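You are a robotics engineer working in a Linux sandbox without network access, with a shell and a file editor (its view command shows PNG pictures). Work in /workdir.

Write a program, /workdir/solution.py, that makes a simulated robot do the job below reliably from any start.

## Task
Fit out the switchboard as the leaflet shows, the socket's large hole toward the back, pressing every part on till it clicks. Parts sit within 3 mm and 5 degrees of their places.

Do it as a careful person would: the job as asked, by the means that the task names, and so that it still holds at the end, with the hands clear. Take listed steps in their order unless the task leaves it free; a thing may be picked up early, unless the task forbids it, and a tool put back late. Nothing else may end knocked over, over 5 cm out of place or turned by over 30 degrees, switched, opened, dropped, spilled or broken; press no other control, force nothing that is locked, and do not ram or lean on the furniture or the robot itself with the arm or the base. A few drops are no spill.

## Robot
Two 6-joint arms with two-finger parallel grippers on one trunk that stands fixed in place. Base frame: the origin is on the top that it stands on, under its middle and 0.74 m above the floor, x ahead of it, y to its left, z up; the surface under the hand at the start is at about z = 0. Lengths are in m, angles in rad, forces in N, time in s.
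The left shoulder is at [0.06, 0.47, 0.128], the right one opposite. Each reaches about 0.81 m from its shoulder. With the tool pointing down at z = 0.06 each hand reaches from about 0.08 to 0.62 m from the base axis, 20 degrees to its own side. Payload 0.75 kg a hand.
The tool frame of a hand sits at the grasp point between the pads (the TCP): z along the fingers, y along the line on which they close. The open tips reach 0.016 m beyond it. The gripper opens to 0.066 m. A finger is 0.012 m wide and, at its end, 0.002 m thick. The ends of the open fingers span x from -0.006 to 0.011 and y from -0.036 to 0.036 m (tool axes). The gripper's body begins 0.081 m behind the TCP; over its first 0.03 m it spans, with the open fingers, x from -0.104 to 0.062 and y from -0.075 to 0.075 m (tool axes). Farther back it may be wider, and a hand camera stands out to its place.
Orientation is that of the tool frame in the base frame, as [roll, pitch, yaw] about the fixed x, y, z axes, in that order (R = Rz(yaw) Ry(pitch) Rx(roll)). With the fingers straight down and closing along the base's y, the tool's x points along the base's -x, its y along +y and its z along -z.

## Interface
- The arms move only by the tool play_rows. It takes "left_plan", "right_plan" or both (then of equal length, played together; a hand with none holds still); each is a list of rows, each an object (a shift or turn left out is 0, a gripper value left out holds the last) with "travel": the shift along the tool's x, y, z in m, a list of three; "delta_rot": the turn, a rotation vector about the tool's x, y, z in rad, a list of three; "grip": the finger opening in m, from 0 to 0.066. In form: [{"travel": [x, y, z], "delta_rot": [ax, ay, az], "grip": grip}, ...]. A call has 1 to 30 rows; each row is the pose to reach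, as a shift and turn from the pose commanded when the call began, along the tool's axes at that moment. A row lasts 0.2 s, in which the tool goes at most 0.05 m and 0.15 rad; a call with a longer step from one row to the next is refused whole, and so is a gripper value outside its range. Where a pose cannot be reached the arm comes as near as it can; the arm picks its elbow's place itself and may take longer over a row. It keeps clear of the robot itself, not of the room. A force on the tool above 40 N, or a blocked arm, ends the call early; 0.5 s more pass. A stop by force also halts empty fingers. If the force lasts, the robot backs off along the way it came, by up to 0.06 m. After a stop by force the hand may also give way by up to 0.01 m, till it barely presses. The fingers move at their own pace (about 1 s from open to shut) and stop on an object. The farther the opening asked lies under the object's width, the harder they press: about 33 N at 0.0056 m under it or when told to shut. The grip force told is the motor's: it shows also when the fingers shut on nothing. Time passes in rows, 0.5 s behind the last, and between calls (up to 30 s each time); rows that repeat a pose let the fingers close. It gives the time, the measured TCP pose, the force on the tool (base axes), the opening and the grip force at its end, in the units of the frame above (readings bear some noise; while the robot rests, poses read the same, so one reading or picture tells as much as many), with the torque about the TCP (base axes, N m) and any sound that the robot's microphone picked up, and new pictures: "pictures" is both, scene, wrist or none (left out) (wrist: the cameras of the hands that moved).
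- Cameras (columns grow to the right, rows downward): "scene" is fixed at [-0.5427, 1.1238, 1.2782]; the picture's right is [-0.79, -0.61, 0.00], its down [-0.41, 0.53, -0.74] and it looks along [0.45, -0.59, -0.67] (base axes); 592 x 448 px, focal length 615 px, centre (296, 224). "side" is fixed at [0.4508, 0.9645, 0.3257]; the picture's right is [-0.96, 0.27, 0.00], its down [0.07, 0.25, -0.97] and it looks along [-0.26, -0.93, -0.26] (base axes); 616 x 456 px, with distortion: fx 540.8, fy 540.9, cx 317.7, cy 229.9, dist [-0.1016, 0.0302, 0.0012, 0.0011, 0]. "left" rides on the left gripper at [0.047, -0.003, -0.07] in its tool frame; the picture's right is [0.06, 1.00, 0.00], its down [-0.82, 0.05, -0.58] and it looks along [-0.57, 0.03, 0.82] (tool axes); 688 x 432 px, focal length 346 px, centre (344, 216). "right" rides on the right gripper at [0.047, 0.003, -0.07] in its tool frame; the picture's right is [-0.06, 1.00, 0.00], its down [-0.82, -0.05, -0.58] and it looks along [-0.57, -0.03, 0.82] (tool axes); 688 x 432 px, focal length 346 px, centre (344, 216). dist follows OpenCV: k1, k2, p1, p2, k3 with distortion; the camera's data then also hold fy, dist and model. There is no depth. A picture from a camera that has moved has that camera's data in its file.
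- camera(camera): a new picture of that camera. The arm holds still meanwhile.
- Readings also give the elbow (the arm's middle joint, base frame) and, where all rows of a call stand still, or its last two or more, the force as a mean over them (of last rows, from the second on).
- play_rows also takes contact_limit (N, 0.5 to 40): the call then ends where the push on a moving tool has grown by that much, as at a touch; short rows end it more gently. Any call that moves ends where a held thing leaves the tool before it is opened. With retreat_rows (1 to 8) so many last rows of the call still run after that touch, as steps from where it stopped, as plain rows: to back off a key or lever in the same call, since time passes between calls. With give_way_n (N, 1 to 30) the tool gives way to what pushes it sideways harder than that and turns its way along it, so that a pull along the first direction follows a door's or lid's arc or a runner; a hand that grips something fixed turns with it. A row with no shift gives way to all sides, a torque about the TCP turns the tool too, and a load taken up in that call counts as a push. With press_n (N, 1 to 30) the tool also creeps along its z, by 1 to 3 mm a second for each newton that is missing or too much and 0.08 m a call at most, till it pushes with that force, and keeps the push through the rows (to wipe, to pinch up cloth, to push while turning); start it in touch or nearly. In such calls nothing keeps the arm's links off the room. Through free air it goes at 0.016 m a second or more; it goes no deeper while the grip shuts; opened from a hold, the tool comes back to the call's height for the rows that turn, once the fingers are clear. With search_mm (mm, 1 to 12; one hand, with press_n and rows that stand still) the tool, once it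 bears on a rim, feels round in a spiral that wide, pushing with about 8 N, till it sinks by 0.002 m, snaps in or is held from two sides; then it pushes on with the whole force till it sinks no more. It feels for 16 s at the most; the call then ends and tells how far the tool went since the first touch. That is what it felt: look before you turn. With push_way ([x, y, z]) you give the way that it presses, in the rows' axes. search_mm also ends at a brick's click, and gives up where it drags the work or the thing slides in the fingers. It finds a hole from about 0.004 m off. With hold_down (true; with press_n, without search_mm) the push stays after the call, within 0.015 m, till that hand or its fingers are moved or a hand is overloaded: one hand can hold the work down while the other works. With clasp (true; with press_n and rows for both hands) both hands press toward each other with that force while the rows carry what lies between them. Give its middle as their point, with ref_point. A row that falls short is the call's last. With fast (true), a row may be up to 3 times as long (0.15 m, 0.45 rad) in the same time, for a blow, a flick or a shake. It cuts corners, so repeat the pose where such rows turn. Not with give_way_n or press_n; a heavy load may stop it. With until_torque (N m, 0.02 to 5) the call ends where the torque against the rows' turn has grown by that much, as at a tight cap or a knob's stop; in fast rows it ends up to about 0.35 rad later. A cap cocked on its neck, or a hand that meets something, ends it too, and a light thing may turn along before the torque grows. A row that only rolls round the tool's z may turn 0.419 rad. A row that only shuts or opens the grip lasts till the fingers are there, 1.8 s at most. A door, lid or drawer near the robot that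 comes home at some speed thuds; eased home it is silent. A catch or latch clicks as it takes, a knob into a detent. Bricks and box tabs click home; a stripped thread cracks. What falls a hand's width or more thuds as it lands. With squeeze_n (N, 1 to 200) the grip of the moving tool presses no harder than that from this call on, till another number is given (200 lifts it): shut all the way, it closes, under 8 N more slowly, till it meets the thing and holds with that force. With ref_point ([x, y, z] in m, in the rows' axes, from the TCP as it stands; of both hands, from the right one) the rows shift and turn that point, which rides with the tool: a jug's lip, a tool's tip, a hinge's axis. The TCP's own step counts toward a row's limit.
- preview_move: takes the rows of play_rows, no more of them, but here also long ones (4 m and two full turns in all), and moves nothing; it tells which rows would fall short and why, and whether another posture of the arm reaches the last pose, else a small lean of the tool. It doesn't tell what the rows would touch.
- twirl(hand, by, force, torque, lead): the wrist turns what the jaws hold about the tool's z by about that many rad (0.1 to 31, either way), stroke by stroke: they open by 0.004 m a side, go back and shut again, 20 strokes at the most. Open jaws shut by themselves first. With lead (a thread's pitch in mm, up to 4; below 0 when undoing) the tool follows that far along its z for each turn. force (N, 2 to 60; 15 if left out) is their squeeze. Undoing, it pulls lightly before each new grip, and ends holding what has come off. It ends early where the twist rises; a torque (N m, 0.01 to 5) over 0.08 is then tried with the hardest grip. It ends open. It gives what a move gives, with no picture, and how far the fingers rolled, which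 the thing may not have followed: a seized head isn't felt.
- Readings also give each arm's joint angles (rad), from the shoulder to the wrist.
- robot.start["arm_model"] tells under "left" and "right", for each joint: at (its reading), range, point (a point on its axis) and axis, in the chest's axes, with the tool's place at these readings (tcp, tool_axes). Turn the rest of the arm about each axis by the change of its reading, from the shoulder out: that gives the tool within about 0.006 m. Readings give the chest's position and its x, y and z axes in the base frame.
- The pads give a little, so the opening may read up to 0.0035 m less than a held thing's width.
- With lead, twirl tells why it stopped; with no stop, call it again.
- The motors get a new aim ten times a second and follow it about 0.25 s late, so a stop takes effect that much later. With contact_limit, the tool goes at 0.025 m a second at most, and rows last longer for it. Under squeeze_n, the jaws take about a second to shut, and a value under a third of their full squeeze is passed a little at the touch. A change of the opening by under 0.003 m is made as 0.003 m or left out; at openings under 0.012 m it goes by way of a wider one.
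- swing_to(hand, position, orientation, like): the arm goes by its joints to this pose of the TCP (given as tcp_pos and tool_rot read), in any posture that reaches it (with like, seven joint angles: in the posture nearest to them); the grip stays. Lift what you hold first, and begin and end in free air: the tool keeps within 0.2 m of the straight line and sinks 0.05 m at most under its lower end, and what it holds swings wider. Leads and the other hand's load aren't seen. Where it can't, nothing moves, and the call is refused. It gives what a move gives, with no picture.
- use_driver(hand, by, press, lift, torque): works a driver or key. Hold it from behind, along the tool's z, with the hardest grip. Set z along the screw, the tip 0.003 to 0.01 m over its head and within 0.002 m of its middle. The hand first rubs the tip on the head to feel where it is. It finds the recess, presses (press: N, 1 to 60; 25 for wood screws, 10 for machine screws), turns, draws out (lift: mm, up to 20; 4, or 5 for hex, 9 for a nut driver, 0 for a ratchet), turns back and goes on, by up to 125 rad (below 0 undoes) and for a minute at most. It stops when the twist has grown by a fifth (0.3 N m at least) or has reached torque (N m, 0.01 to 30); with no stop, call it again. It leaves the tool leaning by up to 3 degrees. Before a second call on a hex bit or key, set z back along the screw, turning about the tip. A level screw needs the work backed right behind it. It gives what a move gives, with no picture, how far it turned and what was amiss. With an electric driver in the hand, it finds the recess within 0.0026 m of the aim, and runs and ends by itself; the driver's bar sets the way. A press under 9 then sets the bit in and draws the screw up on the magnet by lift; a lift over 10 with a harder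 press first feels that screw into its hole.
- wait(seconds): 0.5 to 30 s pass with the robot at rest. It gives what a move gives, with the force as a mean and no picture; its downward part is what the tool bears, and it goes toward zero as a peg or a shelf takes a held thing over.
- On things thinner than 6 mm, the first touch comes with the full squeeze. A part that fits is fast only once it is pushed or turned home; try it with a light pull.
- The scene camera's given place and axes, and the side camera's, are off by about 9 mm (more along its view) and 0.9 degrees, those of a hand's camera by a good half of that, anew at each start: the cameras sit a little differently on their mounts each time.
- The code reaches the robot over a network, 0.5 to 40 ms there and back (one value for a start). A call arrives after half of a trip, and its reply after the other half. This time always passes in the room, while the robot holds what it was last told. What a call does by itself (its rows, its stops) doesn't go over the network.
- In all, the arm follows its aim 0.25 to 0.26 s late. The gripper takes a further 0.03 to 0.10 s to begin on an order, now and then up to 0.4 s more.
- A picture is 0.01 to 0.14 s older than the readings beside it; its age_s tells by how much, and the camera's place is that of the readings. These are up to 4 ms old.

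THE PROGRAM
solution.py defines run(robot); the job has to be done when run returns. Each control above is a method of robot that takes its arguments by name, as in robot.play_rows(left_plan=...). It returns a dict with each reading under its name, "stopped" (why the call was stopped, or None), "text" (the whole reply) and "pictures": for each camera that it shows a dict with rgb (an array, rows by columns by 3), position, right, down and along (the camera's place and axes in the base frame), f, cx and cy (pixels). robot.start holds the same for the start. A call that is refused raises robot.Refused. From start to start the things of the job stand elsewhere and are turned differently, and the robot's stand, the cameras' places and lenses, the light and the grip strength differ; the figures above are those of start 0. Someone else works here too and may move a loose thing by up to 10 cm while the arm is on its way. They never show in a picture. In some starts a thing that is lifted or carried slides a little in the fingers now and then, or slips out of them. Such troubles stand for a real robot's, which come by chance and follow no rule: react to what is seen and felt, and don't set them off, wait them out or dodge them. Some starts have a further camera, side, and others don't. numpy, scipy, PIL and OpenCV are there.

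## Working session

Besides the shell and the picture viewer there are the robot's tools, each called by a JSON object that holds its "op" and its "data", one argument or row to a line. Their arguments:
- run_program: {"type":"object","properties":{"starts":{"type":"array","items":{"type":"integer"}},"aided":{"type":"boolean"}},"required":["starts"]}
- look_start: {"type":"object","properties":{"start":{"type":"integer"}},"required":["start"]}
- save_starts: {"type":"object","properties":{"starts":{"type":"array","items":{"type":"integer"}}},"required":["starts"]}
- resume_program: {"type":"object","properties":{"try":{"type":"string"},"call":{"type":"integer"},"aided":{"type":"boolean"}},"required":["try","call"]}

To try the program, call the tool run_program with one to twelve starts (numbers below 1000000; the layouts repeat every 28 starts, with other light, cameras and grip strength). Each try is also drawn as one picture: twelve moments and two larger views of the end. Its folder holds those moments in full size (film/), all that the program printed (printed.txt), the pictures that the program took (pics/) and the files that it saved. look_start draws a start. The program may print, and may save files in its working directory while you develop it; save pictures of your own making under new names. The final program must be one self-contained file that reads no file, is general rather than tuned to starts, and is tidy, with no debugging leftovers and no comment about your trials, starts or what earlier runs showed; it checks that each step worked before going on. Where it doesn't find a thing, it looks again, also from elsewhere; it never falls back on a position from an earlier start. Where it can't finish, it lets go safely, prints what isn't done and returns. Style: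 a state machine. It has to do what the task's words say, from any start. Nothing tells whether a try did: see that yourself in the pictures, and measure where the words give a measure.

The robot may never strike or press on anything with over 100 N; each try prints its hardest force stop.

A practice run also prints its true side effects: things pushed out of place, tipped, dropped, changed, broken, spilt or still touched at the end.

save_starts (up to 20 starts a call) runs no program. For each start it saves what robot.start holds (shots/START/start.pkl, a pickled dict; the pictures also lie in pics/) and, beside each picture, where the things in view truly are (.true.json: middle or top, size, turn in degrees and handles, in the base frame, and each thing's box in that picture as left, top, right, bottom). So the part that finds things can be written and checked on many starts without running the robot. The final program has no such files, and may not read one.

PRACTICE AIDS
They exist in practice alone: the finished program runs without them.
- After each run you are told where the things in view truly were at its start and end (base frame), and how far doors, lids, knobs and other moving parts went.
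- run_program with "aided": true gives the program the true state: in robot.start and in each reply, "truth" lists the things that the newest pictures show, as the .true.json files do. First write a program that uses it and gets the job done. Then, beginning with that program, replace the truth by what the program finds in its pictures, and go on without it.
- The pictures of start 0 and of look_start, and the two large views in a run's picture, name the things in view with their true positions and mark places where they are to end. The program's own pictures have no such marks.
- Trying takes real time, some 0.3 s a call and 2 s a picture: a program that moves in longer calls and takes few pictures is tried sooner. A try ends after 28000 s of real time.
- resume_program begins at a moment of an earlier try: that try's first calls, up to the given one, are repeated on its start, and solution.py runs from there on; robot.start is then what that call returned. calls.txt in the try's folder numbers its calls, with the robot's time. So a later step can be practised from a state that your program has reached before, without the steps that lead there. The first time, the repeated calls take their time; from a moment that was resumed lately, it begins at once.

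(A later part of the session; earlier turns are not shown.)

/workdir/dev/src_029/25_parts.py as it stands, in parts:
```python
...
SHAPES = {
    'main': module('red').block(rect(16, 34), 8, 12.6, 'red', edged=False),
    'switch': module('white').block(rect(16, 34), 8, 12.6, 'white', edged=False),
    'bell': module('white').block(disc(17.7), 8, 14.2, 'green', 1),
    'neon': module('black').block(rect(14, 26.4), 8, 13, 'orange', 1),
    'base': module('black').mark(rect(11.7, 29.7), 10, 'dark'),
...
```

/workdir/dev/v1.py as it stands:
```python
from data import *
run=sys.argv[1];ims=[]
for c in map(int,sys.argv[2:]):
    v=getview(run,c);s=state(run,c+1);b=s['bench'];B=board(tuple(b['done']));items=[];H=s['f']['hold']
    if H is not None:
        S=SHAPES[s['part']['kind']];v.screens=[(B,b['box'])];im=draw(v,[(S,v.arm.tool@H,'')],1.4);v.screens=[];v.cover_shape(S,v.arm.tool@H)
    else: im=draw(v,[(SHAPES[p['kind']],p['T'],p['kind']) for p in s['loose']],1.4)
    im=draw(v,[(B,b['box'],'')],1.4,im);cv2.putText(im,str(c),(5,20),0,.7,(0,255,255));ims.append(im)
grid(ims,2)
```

```bash
cd /workdir; sed -n 378,432p runs/037_start1018/notes.txt | cut -c1-330; cd dev; python3 v1.py 037_start1018 516 529
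```

```text
[506]    push 12 [ 0.3  0.3  0.3 -0.1 -0.1 -0.2] [ 0.6 -1.2 19.1]
[510] == VERIFY 7 switch left t=937 wall=1093
[512]    box [ 0.3  0.1  0.5  0.2 -0.1  0.1] 0.89
[512]    seated [ 0.1 -0.  -0.5  0.   0.  -0.3] 0.99 | true switch [-5.1 -2.  -0.2] t0 y-90
[512] == CHOOSE 7 switch left t=0 wall=1096
[512] == INSPECT 8 switch left t=0 wall=1096
[517]    examine switch t85 27836 0.48; bell t91 41509 0.56; switch t91 46066 0.55;
[517]    nothing ('switch', np.float64(0.5489575135921424))
[517] TROUBLE the switch is not where it was seen
[517] == RECOVER 8 switch right t=0 wall=1107
[519] == SEARCH 8 switch right t=956 wall=1109
[527]    loose frame(358,298 t0 0.55) frame(342,-392 t3 0.34) switch(405,-144 t91 0.84) bell(254,-185 t0 0.65) carrier(259,157 t11 0.67) knob(135,-298 t9 0.65)
[527] == CHOOSE 8 switch right t=0 wall=1122
[527] == INSPECT 8 switch right t=0 wall=1122
[530]    examine bell t93 36141 0.58; switch t92 43530 0.56;
[530]    nothing ('switch', np.float64(0.564667311000259))
[530] TROUBLE the switch is not where it was seen
[530] == RECOVER 8 switch right t=0 wall=1129
[532] == SEARCH 8 switch right t=983 wall=1131
[540]    loose frame(358,298 t0 0.55) frame(342,-392 t3 0.34) switch(404,-144 t91 0.84) bell(254,-185 t4 0.65) carrier(259,157 t11 0.67) knob(135,-298 t9 0.65)
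[540] == CHOOSE 8 switch right t=0 wall=1142
[540] == INSPECT 8 switch right t=0 wall=1142
[543]    examine switch t38 9075 0.47; switch t91 46840 0.56; switch t84 28861 0.46; bell t93 36141 0.58;
[543]    nothing ('switch', np.float64(0.5625565962712314))
[543] TROUBLE the switch is not where it was seen
[543] == RECOVER 8 switch right t=0 wall=1151
[545] == SEARCH 8 switch right t=1011 wall=1152
[553]    loose frame(358,298 t0 0.55) frame(342,-392 t3 0.34) bell(254,-185 t4 0.65) switch(404,-144 t87 0.84) carrier(259,157 t11 0.67) knob(135,-298 t9 0.65)
[553] == CHOOSE 8 switch right t=0 wall=1167
[553] == INSPECT 8 switch right t=0 wall=1167
[556]    examine bell t92 44109 0.60; switch t92 49652 0.59;
[556]    nothing ('switch', np.float64(0.5913586582285573))
[556] TROUBLE the switch is not where it was seen
[556] == RECOVER 8 switch right t=0 wall=1172
[558] == SEARCH 8 switch right t=1041 wall=1174
[566]    loose frame(358,298 t0 0.55) frame(342,-392 t3 0.34) bell(254,-185 t4 0.65) switch(405,-144 t88 0.78) carrier(259,157 t11 0.67) knob(135,-298 t9 0.65)
[566] == CHOOSE 8 switch right t=0 wall=1185
[566] == INSPECT 8 switch right t=0 wall=1185
[570]    examine bell t84 56684 0.70; bell t87 59602 0.80; switch t86 91257 0.89; switch t84 91983 0.83;
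[570]    close switch [ 406.4 -144.1   15.2] tilt 84 share 0.77 met 0.83 | true switch [-5.4 -1.9 -0.2] t90 y-34
[570] == PLAN 8 switch right t=0 wall=1193
[570]    plan cost 45.5 (here 6.9, direct inf)
[571] == PICK 8 switch right t=1077 wall=1209
[573]    second look [-0.5  0.1 -0.4  1.7  4.9 -1.3] 0.75
[576]    at grasp [-0.2 -0.6 -0.5  0.  -0.   0.1] 41.6
[577]    width 27.599999999999998 27.6
[578] == CARRY 8 switch right t=1088 wall=1217
[579]    hold [ 0.2 -0.3 -1.6 -0.  -0.   0.1] 0.77 | true switch [-4.6 -2.2 -1. ] t88 y-47
[579] == SET_DOWN 8 switch right t=0 wall=1218
[581]    hold [ 0.1 -0.1  0.9 -0.1 -4.4  0.4] 0.79 | true switch [-4.9 -2.   0.3] t86 y174
[583]    put down [-0.7  0.7 -0.4  0.1  0.1  0.1] [ 1.9  1.7 11.7]
[587] == INSPECT 8 switch right t=1102 wall=1230
[590]    examine bell t84 56746 0.73; switch t84 68071 0.72;
[590]    close switch [ 323.5 -238.    15.8] tilt 84 share 0.71 met 0.72 | true switch [-4.5 -3.   1.2] t84 y120
[590] == PLAN 8 switch right t=0 wall=1233Traceback (most recent call last):
  File "/workdir/dev/v1.py", line 4, in <module>
    v=getview(run,c);s=state(run,c+1);b=s['bench'];B=board(tuple(b['done']));items=[];H=s['f']['hold']
  File "/workdir/dev/data.py", line 53, in getview
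    n,k,r=getlog(run)[call];h=k['camera'];s=state(run,call);a=Arm.__new__(Arm);vars(a).update(s['arms'][h=='right']);a.note(reading(run,call))
                              ~^^^^^^^^^^
KeyError: 'camera'
```

```bash
cd /workdir/dev; cat src/35_search.py
```

```text
def nudge(window, shape, T, steps, axes=(X, Y, Z)):
    """Turns a shape about its middle, step by step, as long as it matches the window better."""
    best = window.match(shape, T)
    for step, axis in itertools.product(steps, axes):
        for sign in (1, -1):
            spin = pose(shape.middle) @ turn(axis * step * sign) @ pose(-shape.middle)
            tried = window.match(shape, best[2] @ spin)
            if tried[0] > best[0]:
                best = tried
                break
    return best


def find_box(view, guess, shape):
    """The box's pose in a view, searched for widely round the guess; None if it isn't seen standing on the table."""
    window = Window(view, guess[:3, 3], 260, 0.4)
    tries = [window.match(shape, moved(guess, Z * rise, Z * yaw * DEG))
             for yaw in range(-40, 41, 5) for rise in (-20, 0, 20)]
    best, best_met = None, 0.55
    for _, _, T in sorted(tries, key=lambda found: -found[0])[:4]:
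        T = nudge(window, shape, T, (4 * DEG, 2 * DEG))[2]
        T = fit_edges(shape, T, [view], (20, 20, 20, 5, 5, 5), 16)[0]
        for pockets in (0, -1, 1):
            found, met = fit_edges(shape, T @ pose(X * pockets * PITCH), [view], (9, 9, 9, 3, 3, 3), 6)
            if met > best_met and tilt(found) < 20 * DEG and abs(found[2, 3] - BOX_HEIGHT) < 50:
                best, best_met = found, met
        if best_met > 0.75:
            break
    log('   find_box %.2f' % best_met)  # dev
    return best


@dataclass(eq=False)
class Sighting:
    kind: str
    T: np.ndarray
    score: float      # how well its colours fit, in mm2
    share: float      # and as a share of the best possible
    met: float = 0.0  # the share of its edges met in a near view
    failures: int = 0   # tries to pick it up

    @property
    def middle(self):
        return carry(self.T, SHAPES[self.kind].middle)


KEY_COLOURS = {'main': 'red', 'switch': 'white', 'bell': 'white', 'neon': 'black', 'base': 'black', 'regulator': 'grey',
               'socket': 'ivory', 'knob': 'black', 'carrier': 'white', 'frame': 'gold'}


@cache
def rests(kind):
    """A part's axes when it stands upright, and when it lies on a side, on its face, on an end."""
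    side, end = np.radians((90, 90) if kind in ('knob', 'carrier', 'frame') else (84, 77))
    return [np.eye(3), rot(Y * side), rot(Y * np.pi), rot(X * end)][:1 if kind == 'frame' else 4]


def ways_to_lie(kinds, fallen):
    """Each kind with the ways in which it is looked for; one that has fallen may lie in any way."""
    ways = [(kind, rest) for kind in sorted(set(kinds)) for rest in rests(kind)[:4 if kind in fallen else 2]]
    leaning = [rot(Y * 16 * DEG), rot(X * 35 * DEG)] if 'frame' in kinds and 'frame' in fallen else []
    return ways + [('frame', axes) for axes in leaning]


def laid(kind, rest, yaw, point):
    """A part's pose with its middle over a point on the ground."""
    shape, R = SHAPES[kind], rot(Z * yaw * DEG) @ rest
    return pose(point - np.r_[R[:2] @ shape.middle, (shape.corners @ R[2]).min()], R)


def resting_poses(kind, rest, point):
    """The same at all headings that look different."""
    last = 360 if abs(rest[2, 2]) < 0.99 or kind == 'socket' else 1 if kind == 'knob' else 180
    return [laid(kind, rest, yaw, point) for yaw in range(0, last, 6 if kind == 'frame' else 18)]


def explanations(view, point, ways, slide, expected=None):
    """The best ways to explain by its colours what the view shows round a point on the ground."""
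    tries, windows = [], {}
    for kind, rest in ways:
        large = kind == 'frame'
        if large not in windows:
            windows[large] = Window(view, point + Z * 12, *((150, 0.6, 3 * slide) if large else (48, 0.8, slide)))
        window = windows[large]
        if (window.gain(PALETTE.index(KEY_COLOURS[kind])) > 0.3).sum() >= 80 * window.per_mm ** 2:
            matches = (window.match(SHAPES[kind], T) for T in resting_poses(kind, rest, point))
            tries.append((*max(matches, key=lambda match: match[0]), kind))
    found = []
    for rank, (_, _, T, kind) in enumerate(sorted(tries, key=lambda match: -match[0])):
        if rank < 3 or kind == expected:
            steps = np.array((3, 1.5) if kind == 'frame' else (12, 8, 4)) * DEG
            score, share, T = nudge(windows[kind == 'frame'], SHAPES[kind], T, steps)
            found.append(Sighting(kind, T, score, share))
    return sorted(found, key=lambda part: -part.score)


def spots(view, weight, blur, level):
    """The points on the ground under the peaks of a map of the picture, highest first."""
    small = cv2.resize(weight * (view.blind == 0), None, fx=0.5, fy=0.5, interpolation=cv2.INTER_AREA)
    sigma = blur * view.focal / view.camera[2, 3] / 2
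    smooth = cv2.GaussianBlur(small, (0, 0), sigma, borderType=cv2.BORDER_CONSTANT)
    rows, columns = np.nonzero((smooth == ndimage.maximum_filter(smooth, int(3 * sigma) + 1)) & (smooth > level))
    order = np.argsort(-smooth[rows, columns])
    return [view.point_at((2 * columns[k], 2 * rows[k]), 15) - Z * 12 for k in order]


def find_parts(view, ways, within):
    """The loose parts that a view shows at points that pass the test `within`. Each clear find is
    left out of the view, so that its neighbours stand out."""
    found, tried, blind = [], [], view.blind.copy()
    gold = view.likeness[PALETTE.index('gold')]
    frames, others = (True, gold, 30, 0.06), (False, (1 - view.ground) * (1 - 0.7 * gold), 7, 0.5)
    for large, weight, blur, level in (frames, others, others):
        for point in spots(view, weight, blur, level):
            if not within(point) or not large and any(apart(point, other) < 12 for other in tried):
                continue
            tried += [] if large else [point]
            for part in explanations(view, point, [way for way in ways if (way[0] == 'frame') == large], 30)[:1]:
                if part.share > 0.25 and within(part.middle):
                    found.append(part)
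                    if part.share > 0.5 or large and part.share > 0.35:
                        view.cover_shape(SHAPES[part.kind], part.T)
    view.blind = blind
    return distinct(found)


def same_thing(a, b):
    if a.kind == b.kind == 'frame':
        return (abs(carry(inv(a.T), b.middle)[:2]) < (140, 45)).all()
    return 'frame' not in (a.kind, b.kind) and apart(a.middle, b.middle) < 20


def distinct(sightings):
    """Of several sightings of one thing, the best."""
    kept = []
    for one in sorted(sightings, key=lambda part: -part.score):
        if not any(same_thing(other, one) for other in kept):
            kept.append(one)
    return kept


def spun(T, angle):
    return T @ turn(Z * angle)


def settled(part):
    """The pose that a part has if it lies flat on level ground; None if it is far from any such."""
    for rest, way in itertools.product(rests(part.kind), (1, -1)):
        up = part.T[:3, :3] @ (rest[2] * (way, way, 1))
        if up[2] > np.cos(28 * DEG):
            axes = rot(unit(np.cross(up, Z)) * np.arccos(min(up[2], 1))) @ part.T[:3, :3]
            return pose(part.middle, axes) @ pose(-SHAPES[part.kind].middle)
    return None


def refine(view, part):
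    """A part's likely poses, fitted to its edges in a near view, each with its merit."""
    shape = SHAPES[part.kind]
    window = Window(view, part.middle, 110 if part.kind == 'frame' else 40, 1.5, 4)
    for T in (spun(part.T, k * np.pi / 2) for k in range({'socket': 4, 'regulator': 2}.get(part.kind, 1))):
        fits = [(1.0, fit) for fit in edge_fits(shape, T, [view], (4, 4, 4, 10, 10, 6), 16)]
        flat = settled(Sighting(part.kind, T, 0, 0))
        if flat is not None:
            fits += [(1.15, fit) for fit in edge_fits(shape, flat, [view], (3, 3, 3, 0.3, 0.3, 5))]
        for weight, (_, T, met) in fits:
            score, share, _ = window.match(shape, T)
            if met > 0.45 and share > 0.12:
                yield weight * score * met * explained(shape, T, view) ** 0.7, Sighting(part.kind, T, score, share, met)


def examine(view, point, ways, seen, possible):
    """What a near view shows at the point where a part was seen, judged by both colours and edges;
    None if nothing fits."""
    fits = [(merit * (1.1 if part.kind == seen.kind else 1), part)
            for rough in [seen, *explanations(view, point, ways, 16, seen.kind)] if rough.share > 0.1
            for merit, part in refine(view, rough) if possible(part)]
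    log('   examine', *{p.kind + ' t%.0f' % round(tilt(p.T) / DEG, -1): '%s t%.0f %.0f %.2f;' % (p.kind, tilt(p.T) / DEG, m, p.met) for m, p in sorted(fits, key=lambda f: f[0])[-25:]}.values())  # dev
    return max(fits, key=lambda fit: fit[0], default=(0, None))[1]


def find_strays(view, kind, points):
    """The likeliest poses, each with its merit, for a part that has fallen near one of these points."""
    ways = ways_to_lie([kind], [kind])
    rough = distinct([part for point in points for part in explanations(view, point, ways, 30)])
    return [fit for part in rough[:4] for fit in refine(view, part)]


def askew(change, axes):
    """Whether a turn is one that parallel pads, closing along the second of these axes, would not allow."""
    return np.linalg.norm(np.cross(change[3:], axes[:, 1])) > 4 * DEG


def find_held(view, shape, T, axes, doubt):
    """A part in the fingers: its pose, and the share of its edges met. It is taken to be within some
    mm (doubt) of T, and square to the pads, unless it clearly isn't."""
    def merit(fit):
        change = gap(T, fit[1])
        stayed = 1 / (1 + (np.linalg.norm(change[:3]) / doubt) ** 4)
        unturned = 1 / (1 + np.linalg.norm(change[3:] / DEG) ** 2)
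        return explained(shape, fit[1], view) * fit[2] * (1 + stayed * (0.15 + 0.2 * unturned))

    fits = []
    for pitch, free in ((0, 0.12), (0, 4), (-12, 4), (12, 4)):
        start = moved(T, spin=axes[:, 1] * pitch * DEG)
        fits += edge_fits(shape, start, [view], (2, 0.4, 1.5, 0.25, free, 0.25), 14, axes)
    fits += [fit for fit in edge_fits(shape, T, [view], (3, 2, 3, 8, 8, 8), 20, axes) if askew(gap(T, fit[1]), axes)]
    return max(fits, key=merit)[1:]


def recognise(view, kind, T):
    """Which of the parts of this size the view shows at T, and whether it is turned against T."""
    window = Window(view, carry(T, SHAPES[kind].middle), SHAPES[kind].size.max(), 1.5, 1)
    ways = [(other, quarters) for other in SHAPES if (SHAPES[other].size[:2] == SHAPES[kind].size[:2]).all()
            for quarters in range(4 if other == 'socket' else 1)]
    scores = [window.match(SHAPES[other], spun(T, quarters * np.pi / 2))[0] + 50 * (other == kind and not quarters)
              for other, quarters in ways]
    return ways[np.argmax(scores)]
```

```bash
cd /workdir; sed -n 512,520p runs/037_start1018/calls.txt | cut -c1-100; sed -n 527,532p runs/037_start1018/calls.txt | cut -c1-100; cd dev; python3 v1.py 037_start1018 515 528 541 568 2>&1 | tail -1; python3 v1.py 037_start1018 516 529 542 569 2>&1 | tail -1; cat data.py | head -70
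```

```text
512 938.1 s camera
513 945.4 s play_rows
514 946.3 s play_rows
515 947.1 s swing_to
516 951.9 s play_rows
517 951.9 s camera
518 955.0 s play_rows
519 955.8 s swing_to
520 956.5 s swing_to
527 971.6 s camera
528 973.6 s swing_to
529 979.6 s play_rows
530 979.6 s camera
531 982.7 s play_rows
532 983.4 s swing_to
KeyError: 'camera'
KeyError: 'camera'
from lib import *
def campose(p): return pose(np.array(p['position'])*1e3,Rotation.from_matrix(np.array([p['right'],p['down'],p['along']]).T).as_matrix())
def toolpose(r,h): return pose(np.array(r[h+'_tcp_pos'])*1e3,Rotation.from_euler('xyz',r[h+'_tool_rot']).as_matrix())
def shoulder(st,h): return (np.array(st['arm_model'][h]['point'][1])+st['chest position'])*1e3
def boxtruth(st):
    b=[t for t in st['truth'] if t['name']=='switchboard box'][0]
    return pose(np.array(b['centre'])*1e3+(0,0,19),rot([0,0,np.radians(b['yaw'])]))
def views(sel=None):
    CAL=pickle.load(open('/tmp/cal.pkl','rb'));cur=None
    for (f,h),(sh,M,cast,e,S) in CAL.items():
        if f!=cur: log=pickle.load(open(f,'rb'));cur=f
        st=log[0][2];W=boxtruth(st);G=np.eye(4)
        if S:
            B=true_tool(sh,S[0][0],e)@S[0][1];a=np.arctan2(*(W[:3,3]-sh)[1::-1])-np.arctan2(*(B[:3,3]-sh)[1::-1])
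            e=e.copy();e[0]-=a
        for i,(n,k,r) in enumerate(log):
            if h not in r.get('pictures',{}) or i==0 or r[h+'_opening']<.06 or ('21' in f and i>54) or (sel and not sel(f,h,i)): continue
            tool=true_tool(sh,joints_for(sh,toolpose(r,h)),e);v=View(r['pictures'][h],tool@M,cast);cover_fingers(v,tool,r[h+'_opening']*1e3)
            v.tag=f'{f[12:-8]}{h[0]}{i}';v.truth=[t for t in r.get('truth',[]) if t['name'] in NAMES];v.box=W;v.tool=tool;v.cal=bool(S)
            yield v
def mkview(o):
    v=View(dict(rgb=o['rgb'],f=345.9,cx=344,cy=216),o['cam'],o['cast']);v.blind=o['blind'].astype(np.uint8);return v
def crop(v,S,T,txt='',n=250):
    u=v.pixels(carry(T,S.corners));c=(u.min(0)+u.max(0))/2;k=n/(np.ptp(u,axis=0).max()*1.2)
    M=np.array([[k,0,n/2-k*c[0]],[0,k,n/2-k*c[1]]]);im=cv2.warpAffine((255*(v.rgb[:,:,::-1]/255)**.75).astype(np.uint8),M,(n,n),flags=cv2.INTER_CUBIC)
    P=edge_spots(S,T,v,4/k)[0]
    for q in v.pixels(P)@M[:,:2].T+M[:,2]: cv2.circle(im,tuple(q.round().astype(int)),0,(255,0,255),-1)
    cv2.putText(im,txt,(2,12),0,.42,(0,255,255));return im
def rundir(r): return sorted(glob.glob('/workdir/runs/%s*'%r),key=len)[0]
def readlog(f,pics=True):
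    out=[]
    with open(f if f.endswith('.pkl') else rundir(f)+'/log.pkl','rb') as h:
        while True:
            try: n,k,r=pickle.load(h)
            except (EOFError,pickle.UnpicklingError): return out
            if pics:
                for p in r.get('pictures',{}).values(): p['rgb']=cv2.imdecode(p['rgb'],1)
            out.append((n,k,r))

def state(run,call):
    """The latest checkpoint at or before a call."""
    d=rundir(run);fs=sorted(glob.glob(d+'/states/*.pkl'),key=lambda f:(int(os.path.basename(f).split('_')[0]),os.path.getmtime(f)))
    return pickle.load(open([f for f in fs if int(os.path.basename(f).split('_')[0])<=call][-1],'rb'))
_logs={}
def getlog(run):
    if run not in _logs: _logs[run]={r['call']:(n,k,r) for n,k,r in readlog(run,False)}
    return _logs[run]
def reading(run,call):
    L=getlog(run)
    while 'left_tcp_pos' not in L[call][2]: call-=1
    return L[call][2]
def getview(run,call,after=True):
    n,k,r=getlog(run)[call];h=k['camera'];s=state(run,call);a=Arm.__new__(Arm);vars(a).update(s['arms'][h=='right']);a.note(reading(run,call))
    p=dict(r['pictures'][h]);p['rgb']=cv2.imdecode(p['rgb'],1);a.picture=lambda:p;v=a.view();v.arm=a;v.s=s;v.truth=r.get('truth');return v
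```

```bash
cd /workdir/dev; python3 v1.py 037_start1018 517 530 543 570 2>&1 | tail -1
```

```text
(no output)
```

View /tmp/a.png

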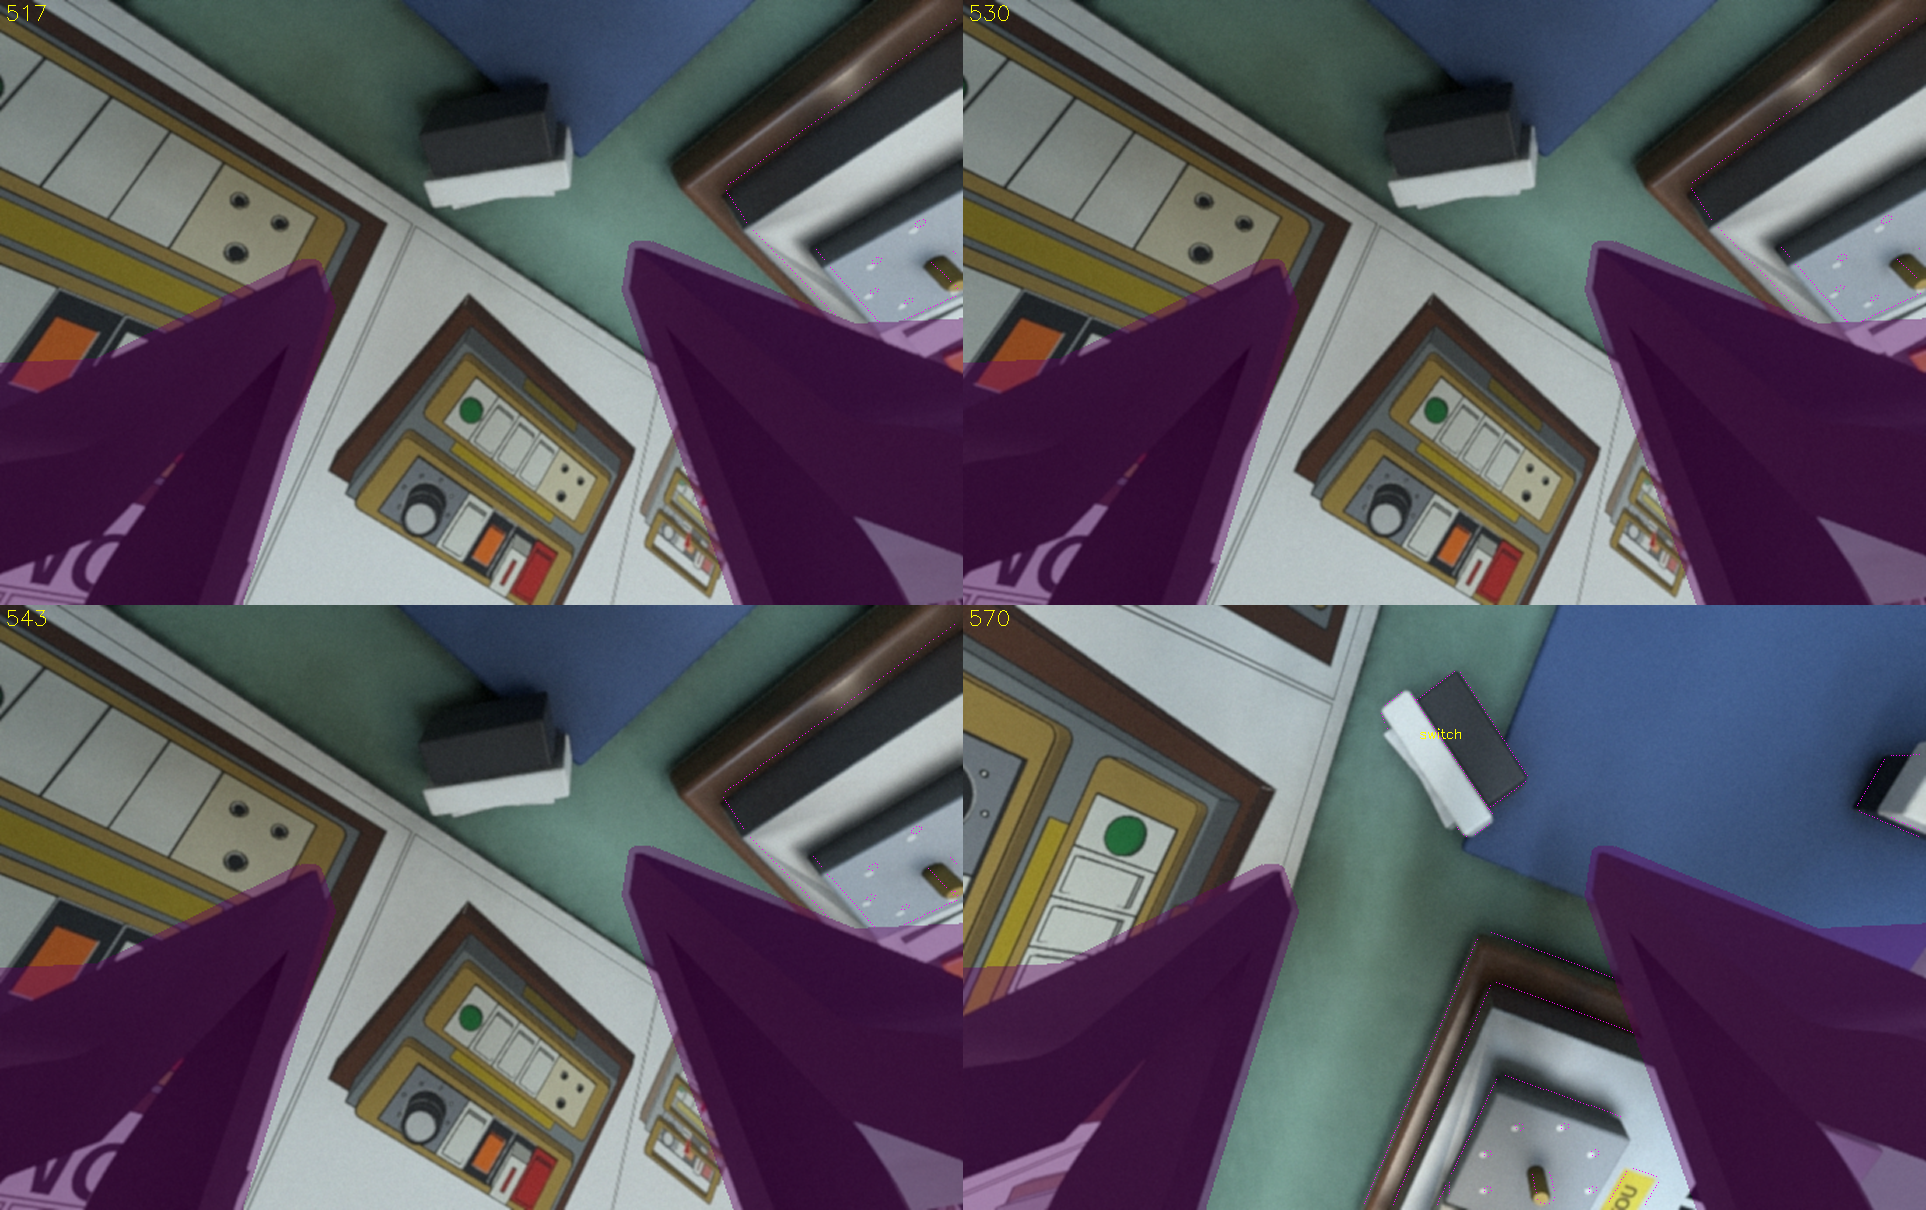

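```bash
cd /workdir/dev; cat drop2.py; cat build.py; cat rec.py; cat src/10_geom.py | sed -n 1,101p; cp -r src src_037
```

```text
_cp = checkpoint; _dropped = set(); _rng = np.random.default_rng(int(time.time() * 1e3) % 100000 + os.getpid()); _armed = []
def _drop(f):
    a = f.arm; a.grip(f.width + 4); a.grip(0); log('   FORCED DROP', f.part.kind, a.opening, a.tool[:3, 3], 'tilt %.0f' % (tilt(a.tool @ f.hold) / DEG))
def checkpoint(f, state):
    _armed.clear()
    if state is State.CARRY and f.step not in _dropped and _rng.random() < 0.25:
        _dropped.add(f.step); _drop(f)
    elif state in (State.ALIGN, State.SET_DOWN) and f.step not in _dropped and _rng.random() < 0.25:
        _dropped.add(f.step); _armed.append(f)
    _cp(f, state)
_follow = Arm.follow
def follow(a, path, grip=None):
    if _armed:
        f = _armed.pop(); _follow(a, path[:max(1, int(len(path) * _rng.uniform(0.1, 0.85)))], grip); _drop(f); raise Trouble('dropped')
    _follow(a, path, grip)
Arm.follow = follow
import sys,glob
s=''.join(open(f).read() for f in sorted(glob.glob('/workdir/dev/src/*.py')))
if len(sys.argv)>1: s=s.replace('def run(robot)','def main(robot)')+open('/workdir/dev/rec.py').read()+''.join(open('/workdir/dev/'+f).read() for f in sys.argv[1:] if f!='dev')
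else: s=''.join(l for l in s.splitlines(True) if not l.rstrip().endswith('# dev')).rstrip()+'\n'
compile(s,'solution.py','exec')
open('/workdir/solution.py','w').write(s)


# ---- development only ----
import pickle, time, traceback, os, copy
UNITS = np.array([1, 1, 1, 57.3, 57.3, 57.3])
NAMES={'red main switch':'main','white switch module':'switch','green bell push':'bell','orange neon indicator':'neon','black fuse base':'base','grey fan regulator':'regulator','three pin socket module':'socket','black regulator knob':'knob','china fuse carrier':'carrier','gold cover frame':'frame'}
RESUME = None
STOP_AT = lambda f, s: time.time() - T0 > 4200
class Recorder:
    def __init__(s, robot):
        s._r = robot; s.start = robot.start; s.Refused = robot.Refused; s.last = robot.start; s.seen = robot.start.get('truth', [])
        s._f = open('log.pkl', 'wb'); s.n = 0; s.base = 0; s.put('start', {}, robot.start)
    def put(s, name, k, r):
        r = dict(r)
        if 'pictures' in r: r['pictures'] = {c: {**p, 'rgb': cv2.imencode('.png', p['rgb'])[1]} for c, p in r['pictures'].items() if c in ('left', 'right')}
        r['wall'] = time.time(); r['call'] = s.base + s.n; pickle.dump((name, k, r), s._f); s._f.flush(); s.n += 1
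    def __getattr__(s, name):
        def call(**k):
            r = getattr(s._r, name)(**k)
            if name != 'preview_move': s.put(name, k, r); s.last = r
            if r.get('truth'): s.seen = r['truth']
            return r
        return call
_log = None
def log(*a):
    global _log
    if _log is None: _log = open('notes.txt', 'w'); np.set_printoptions(suppress=True, linewidth=200, precision=1)
    _print('[%d]' % (REC.base + REC.n - 1), *a, file=_log, flush=True)
_print = print
def truth(part):
    c = [t for t in REC.seen if t['name'] in NAMES]
    if not c: return ''
    t = min(c, key=lambda t: np.linalg.norm(np.array(t['centre']) * 1e3 - part.middle))
    return '| true %s %s t%d y%d' % (NAMES[t['name']], np.array(t['centre']) * 1e3 - part.middle, t['tilt'], t['yaw'])
T0 = time.time()
def checkpoint(f, state):
    log('==', state.name, f.step, LEAFLET[f.step][0], f.arm.name, 't=%.0f wall=%.0f' % (REC.last.get('t', 0), time.time() - T0))
    os.makedirs('states', exist_ok=True)
    d = {k: v for k, v in vars(f).items() if k not in ('robot', 'arms', 'arm', 'bench', 'part', 'planner', 'grasp')}
    pickle.dump(dict(state=state.name, f=d, arms=[{k: v for k, v in vars(a).items() if k != 'robot'} for a in f.arms], arm=f.arms.index(f.arm),
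        bench={k: v for k, v in vars(f.bench).items() if k != 'loose'}, loose=[vars(p) for p in f.bench.loose], part=f.part and vars(f.part),
        index=f.bench.loose.index(f.part) if f.part in f.bench.loose else None, grasp=f.grasp and vars(f.grasp)), open('states/%d_%s.pkl' % (REC.base + REC.n - 1, state.name), 'wb'))
    if STOP_AT and STOP_AT(f, state): raise KeyboardInterrupt
def restore(robot, path):
    d = pickle.load(open(path, 'rb')); f = Fitter.__new__(Fitter); f.robot = robot; vars(f).update(d['f']); f.arms = []
    for v in d['arms']: a = Arm.__new__(Arm); vars(a).update(v); a.robot = robot; f.arms.append(a)
    f.arm = f.arms[d['arm']]; f.bench = Bench([a.shoulder for a in f.arms]); vars(f.bench).update(d['bench']); f.bench.loose = [Sighting(**v) for v in d['loose']]
    f.part = f.bench.loose[d['index']] if d['index'] is not None else d['part'] and Sighting(**d['part']); f.grasp = d['grasp'] and Grasp(**d['grasp'])
    f.planner = f.part and Planner(f.bench, f.arms, f.part, f.step, f.shunned)
    return f, State[d['state']]
def run(robot):
    global REC
    REC = Recorder(robot)
    try:
        if RESUME:
            REC.base = int(os.path.basename(RESUME).split('_')[0]); f, state = restore(REC, RESUME); resumed(f, state)
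        else: main(REC)
    except KeyboardInterrupt: pass
    except Exception:
        log(traceback.format_exc()); print(traceback.format_exc()[-600:])
def resumed(f, state): f.run(state)
def moves(*a):
    with open('moves.pkl', 'ab') as f: pickle.dump((REC.base + REC.n - 1, *a), f)
"""Fits out the switchboard: ten modules, the knob, the fuse carrier and two frames, in the leaflet's order.

Everything is found in the hand cameras by matching simple 3-D models to the pictures. The arms misread
their own poses, so their errors are first learnt from views of the box. Then each part is looked at from
near by, picked up (and set down again if it has to be stood up, turned or passed to the other hand),
lowered into its seat and pushed till it clicks. The state machine is the class Fitter, at the end.

Lengths are in mm, angles in rad, poses are 4 x 4 matrices.
"""
import itertools
import math
from contextlib import suppress
from dataclasses import dataclass
from enum import Enum, auto
from functools import cache, cached_property, lru_cache

import cv2
import numpy as np
from scipy import ndimage
from scipy.optimize import least_squares
from scipy.spatial.transform import Rotation

DEG = np.pi / 180
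X, Y, Z = np.eye(3)


# ---------------------------------------------------------------- geometry

def rot(vector):
    return cv2.Rodrigues(np.asarray(vector, float))[0]


def rotvec(matrix):
    return Rotation.from_matrix(matrix).as_rotvec()


def unit(v):
    return v / (np.linalg.norm(v, axis=-1, keepdims=True) + 1e-12)


def pose(position=(0, 0, 0), axes=None):
    T = np.eye(4)
    T[:3, 3] = position
    if axes is not None:
        T[:3, :3] = axes
    return T


def turn(vector):
    return pose(axes=rot(vector))


def inv(T):
    return pose(-T[:3, :3].T @ T[:3, 3], T[:3, :3].T)


def carry(T, points):
    return points @ T[:3, :3].T + T[:3, 3]


def moved(T, shift=(0, 0, 0), spin=(0, 0, 0)):
    """T shifted, and turned about its own origin, both in the axes it is given in."""
    return pose(T[:3, 3] + shift, rot(spin) @ T[:3, :3])


def gap(A, B):
    """The shift and turn that take pose A to pose B."""
    return np.r_[B[:3, 3] - A[:3, 3], rotvec(B[:3, :3] @ A[:3, :3].T)]


def tilt(T):
    return np.arccos(np.clip(T[2, 2], -1, 1))


def heading(T):
    return np.arctan2(T[1, 0] - T[0, 1], T[0, 0] + T[1, 1])


def apart(a, b):
    """The distance between two points, seen from above."""
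    return np.hypot(a[0] - b[0], a[1] - b[1])


def lattice(low, high, pitch):
    steps = [np.linspace(a, b, int(np.ceil(abs(b - a) / pitch)) + 1) for a, b in zip(low, high)]
    return np.stack(np.meshgrid(*steps), -1).reshape(-1, len(steps))


def rect(width, length, x=0.0, y=0.0):
    return np.array([[-1, -1], [1, -1], [1, 1], [-1, 1]]) * (width / 2, length / 2) + (x, y)


def disc(diameter, x=0.0, y=0.0, corners=20):
    a = np.arange(corners) * 2 * np.pi / corners
    return np.c_[np.cos(a), np.sin(a)] * diameter / 2 + (x, y)


def raised(points, *heights):
    return np.vstack([np.c_[points[:, :2], np.full(len(points), z)] for z in heights])
```

```bash
cd /workdir/dev; sed -n 1,100p src/20_shape.py; python3 -c "
from lib import *
for k in ('frame','switch','knob'): print(k,SHAPES[k].bounds,SHAPES[k].middle,SHAPES[k].size)"; cat ed.py
```

```text
# ---------------------------------------------------------------- models

# Colours as (log red/green, log blue/green, log green): mean, and spread.
COLOURS = {
    'table': ((-0.165, -0.13, 4.85), (0.035, 0.04, 0.33)),
    'board': ((-0.165, 0.27, 4.45), (0.05, 0.06, 0.30)),
    'white': ((0.02, -0.05, 5.25), (0.04, 0.045, 0.28)),
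    'ivory': ((0.035, -0.13, 5.25), (0.04, 0.05, 0.28)),
    'grey': ((0.0, 0.0, 4.95), (0.035, 0.035, 0.22)),
    'steel': ((0.0, 0.0, 4.85), (0.04, 0.05, 0.38)),
    'chrome': ((0.0, 0.02, 5.1), (0.05, 0.06, 0.45)),
    'black': ((-0.02, 0.02, 3.70), (0.055, 0.085, 0.40)),
    'dark': ((-0.02, 0.02, 3.50), (0.06, 0.09, 0.35)),
    'red': ((0.82, -0.07, 4.35), (0.22, 0.08, 0.45)),
    'orange': ((0.50, -0.70, 4.75), (0.12, 0.24, 0.30)),
    'gold': ((0.16, -0.45, 4.80), (0.045, 0.12, 0.42)),
    'yellow': ((0.15, -1.10, 5.05), (0.05, 0.24, 0.28)),
    'green': ((-0.68, -0.44, 4.85), (0.19, 0.10, 0.32)),
    'wood': ((0.19, -0.13, 4.30), (0.08, 0.08, 0.28)),
}
PALETTE = list(COLOURS)


class Shape:
    """A thing made of convex blocks and flat marks, stacked along its z axis."""

    def __init__(self):
        self.pieces = []   # corners, colour, whether it is a flat mark
        self.solids = []   # face normals, face offsets
        self.lines = []    # two ends, the two faces' normals, bevel, colour, whether flat

    def block(self, outline, low, high, colour, bevel=0.0, edged=True):
        sides = self._normals(outline)
        self.pieces.append((raised(outline, low, high), PALETTE.index(colour), False))
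        self.solids.append((np.vstack([sides, Z, -Z]), np.r_[(sides[:, :2] * outline).sum(1), high, -low]))
        return self.walls(outline, low, high, colour, bevel) if edged else self

    def walls(self, outline, low, high, colour, bevel=0.0):
        """The edges of a block, or of a hole if the outline runs clockwise."""
        sides = self._normals(outline)
        before = np.roll(sides, 1, 0)
        mitre = (sides + before) / (1 + (sides * before).sum(1, keepdims=True))
        core = outline - bevel * mitre[:, :2]
        lower, upper = raised(core, low + bevel), raised(core, high - bevel)
        for i in range(len(core)):
            self.lines += [(upper[i - 1], upper[i], Z, before[i], bevel, colour, False),
                           (lower[i - 1], lower[i], -Z, before[i], bevel, colour, False),
                           (lower[i], upper[i], before[i], sides[i], bevel, colour, False)]
        return self

    def mark(self, outline, z, colour):
        corners = raised(outline, z + 0.01)
        self.pieces.append((corners, PALETTE.index(colour), True))
        for a, b, side in zip(corners, np.roll(corners, -1, 0), self._normals(outline)):
            self.lines.append((a, b, Z, side, 0.0, colour, True))
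        return self

    def add(self, other, shift):
        self.pieces += [(corners + shift, *rest) for corners, *rest in other.pieces]
        self.solids += [(normals, offsets + normals @ shift) for normals, offsets in other.solids]
        self.lines += [(a + shift, b + shift, *rest) for a, b, *rest in other.lines]

    @staticmethod
    def _normals(outline):
        d = np.roll(outline, -1, 0) - outline
        return unit(np.c_[d[:, 1], -d[:, 0], np.zeros(len(d))])

    @cached_property
    def edges(self):
        *geometry, colours, flat = zip(*self.lines)
        return [np.array(column) for column in (*geometry, [PALETTE.index(c) for c in colours], flat)]

    @cached_property
    def corners(self):
        return np.vstack([corners for corners, _, _ in self.pieces])

    @cached_property
    def middle(self):
        return (self.corners.min(0) + self.corners.max(0)) / 2

    @cached_property
    def size(self):
        return np.ptp(self.corners, axis=0)

    @cached_property
    def bounds(self):
        """The lowest and highest corner of each block."""
        return [(corners.min(0), corners.max(0)) for corners, _, flat in self.pieces if not flat]

    def hides(self, points, eye):
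        """Which points cannot be seen from the eye (both in the shape's frame)."""
        hidden = np.zeros(len(points), bool)
        for normals, offsets in self.solids:
            pace = (eye - points) @ normals.T
            reach = (offsets - 0.2 - points @ normals.T) / np.where(abs(pace) < 1e-9, 1e-9, pace)
            enter = np.where(pace < 0, reach, 0).max(1)
            hidden |= np.where(pace >= 0, reach, 1).min(1) > np.maximum(enter, 0)
        return hidden


frame [(array([-82.5, -29. ,   0. ]), array([ 82.5, -23.1,   9. ])), (array([-82.5, -29. ,   0. ]), array([-67.8,  29. ,   9. ])), (array([-82.5,  23.1,   0. ]), array([82.5, 29. ,  9. ])), (array([ 67.8, -29. ,   0. ]), array([82.5, 29. ,  9. ]))] [0.  0.  4.5] [165.  58.   9.]
switch [(array([ -9.25, -18.65, -15.  ]), array([ 9.25, 18.65,  2.  ])), (array([-11.05, -22.5 ,   0.  ]), array([11.05, 22.5 , 10.  ])), (array([ -8., -17.,   8.]), array([ 8. , 17. , 12.6]))] [ 0.   0.  -1.2] [22.1 45.  27.6]
knob [(array([-14., -14.,   0.]), array([14. , 14. , 14.7]))] [0.   0.   7.71] [28.   28.   15.41]
def sub(f,a,b):
    f='/workdir/dev/src/'+f;s=open(f).read();assert s.count(a)==1,(f,a,s.count(a));open(f,'w').write(s.replace(a,b,1))
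def between(f,a,b,new):
    f='/workdir/dev/src/'+f;s=open(f).read();i=s.index(a);j=s.index(b,i) if b else len(s);open(f,'w').write(s[:i]+new+s[j:])
J='80_job.py'
```

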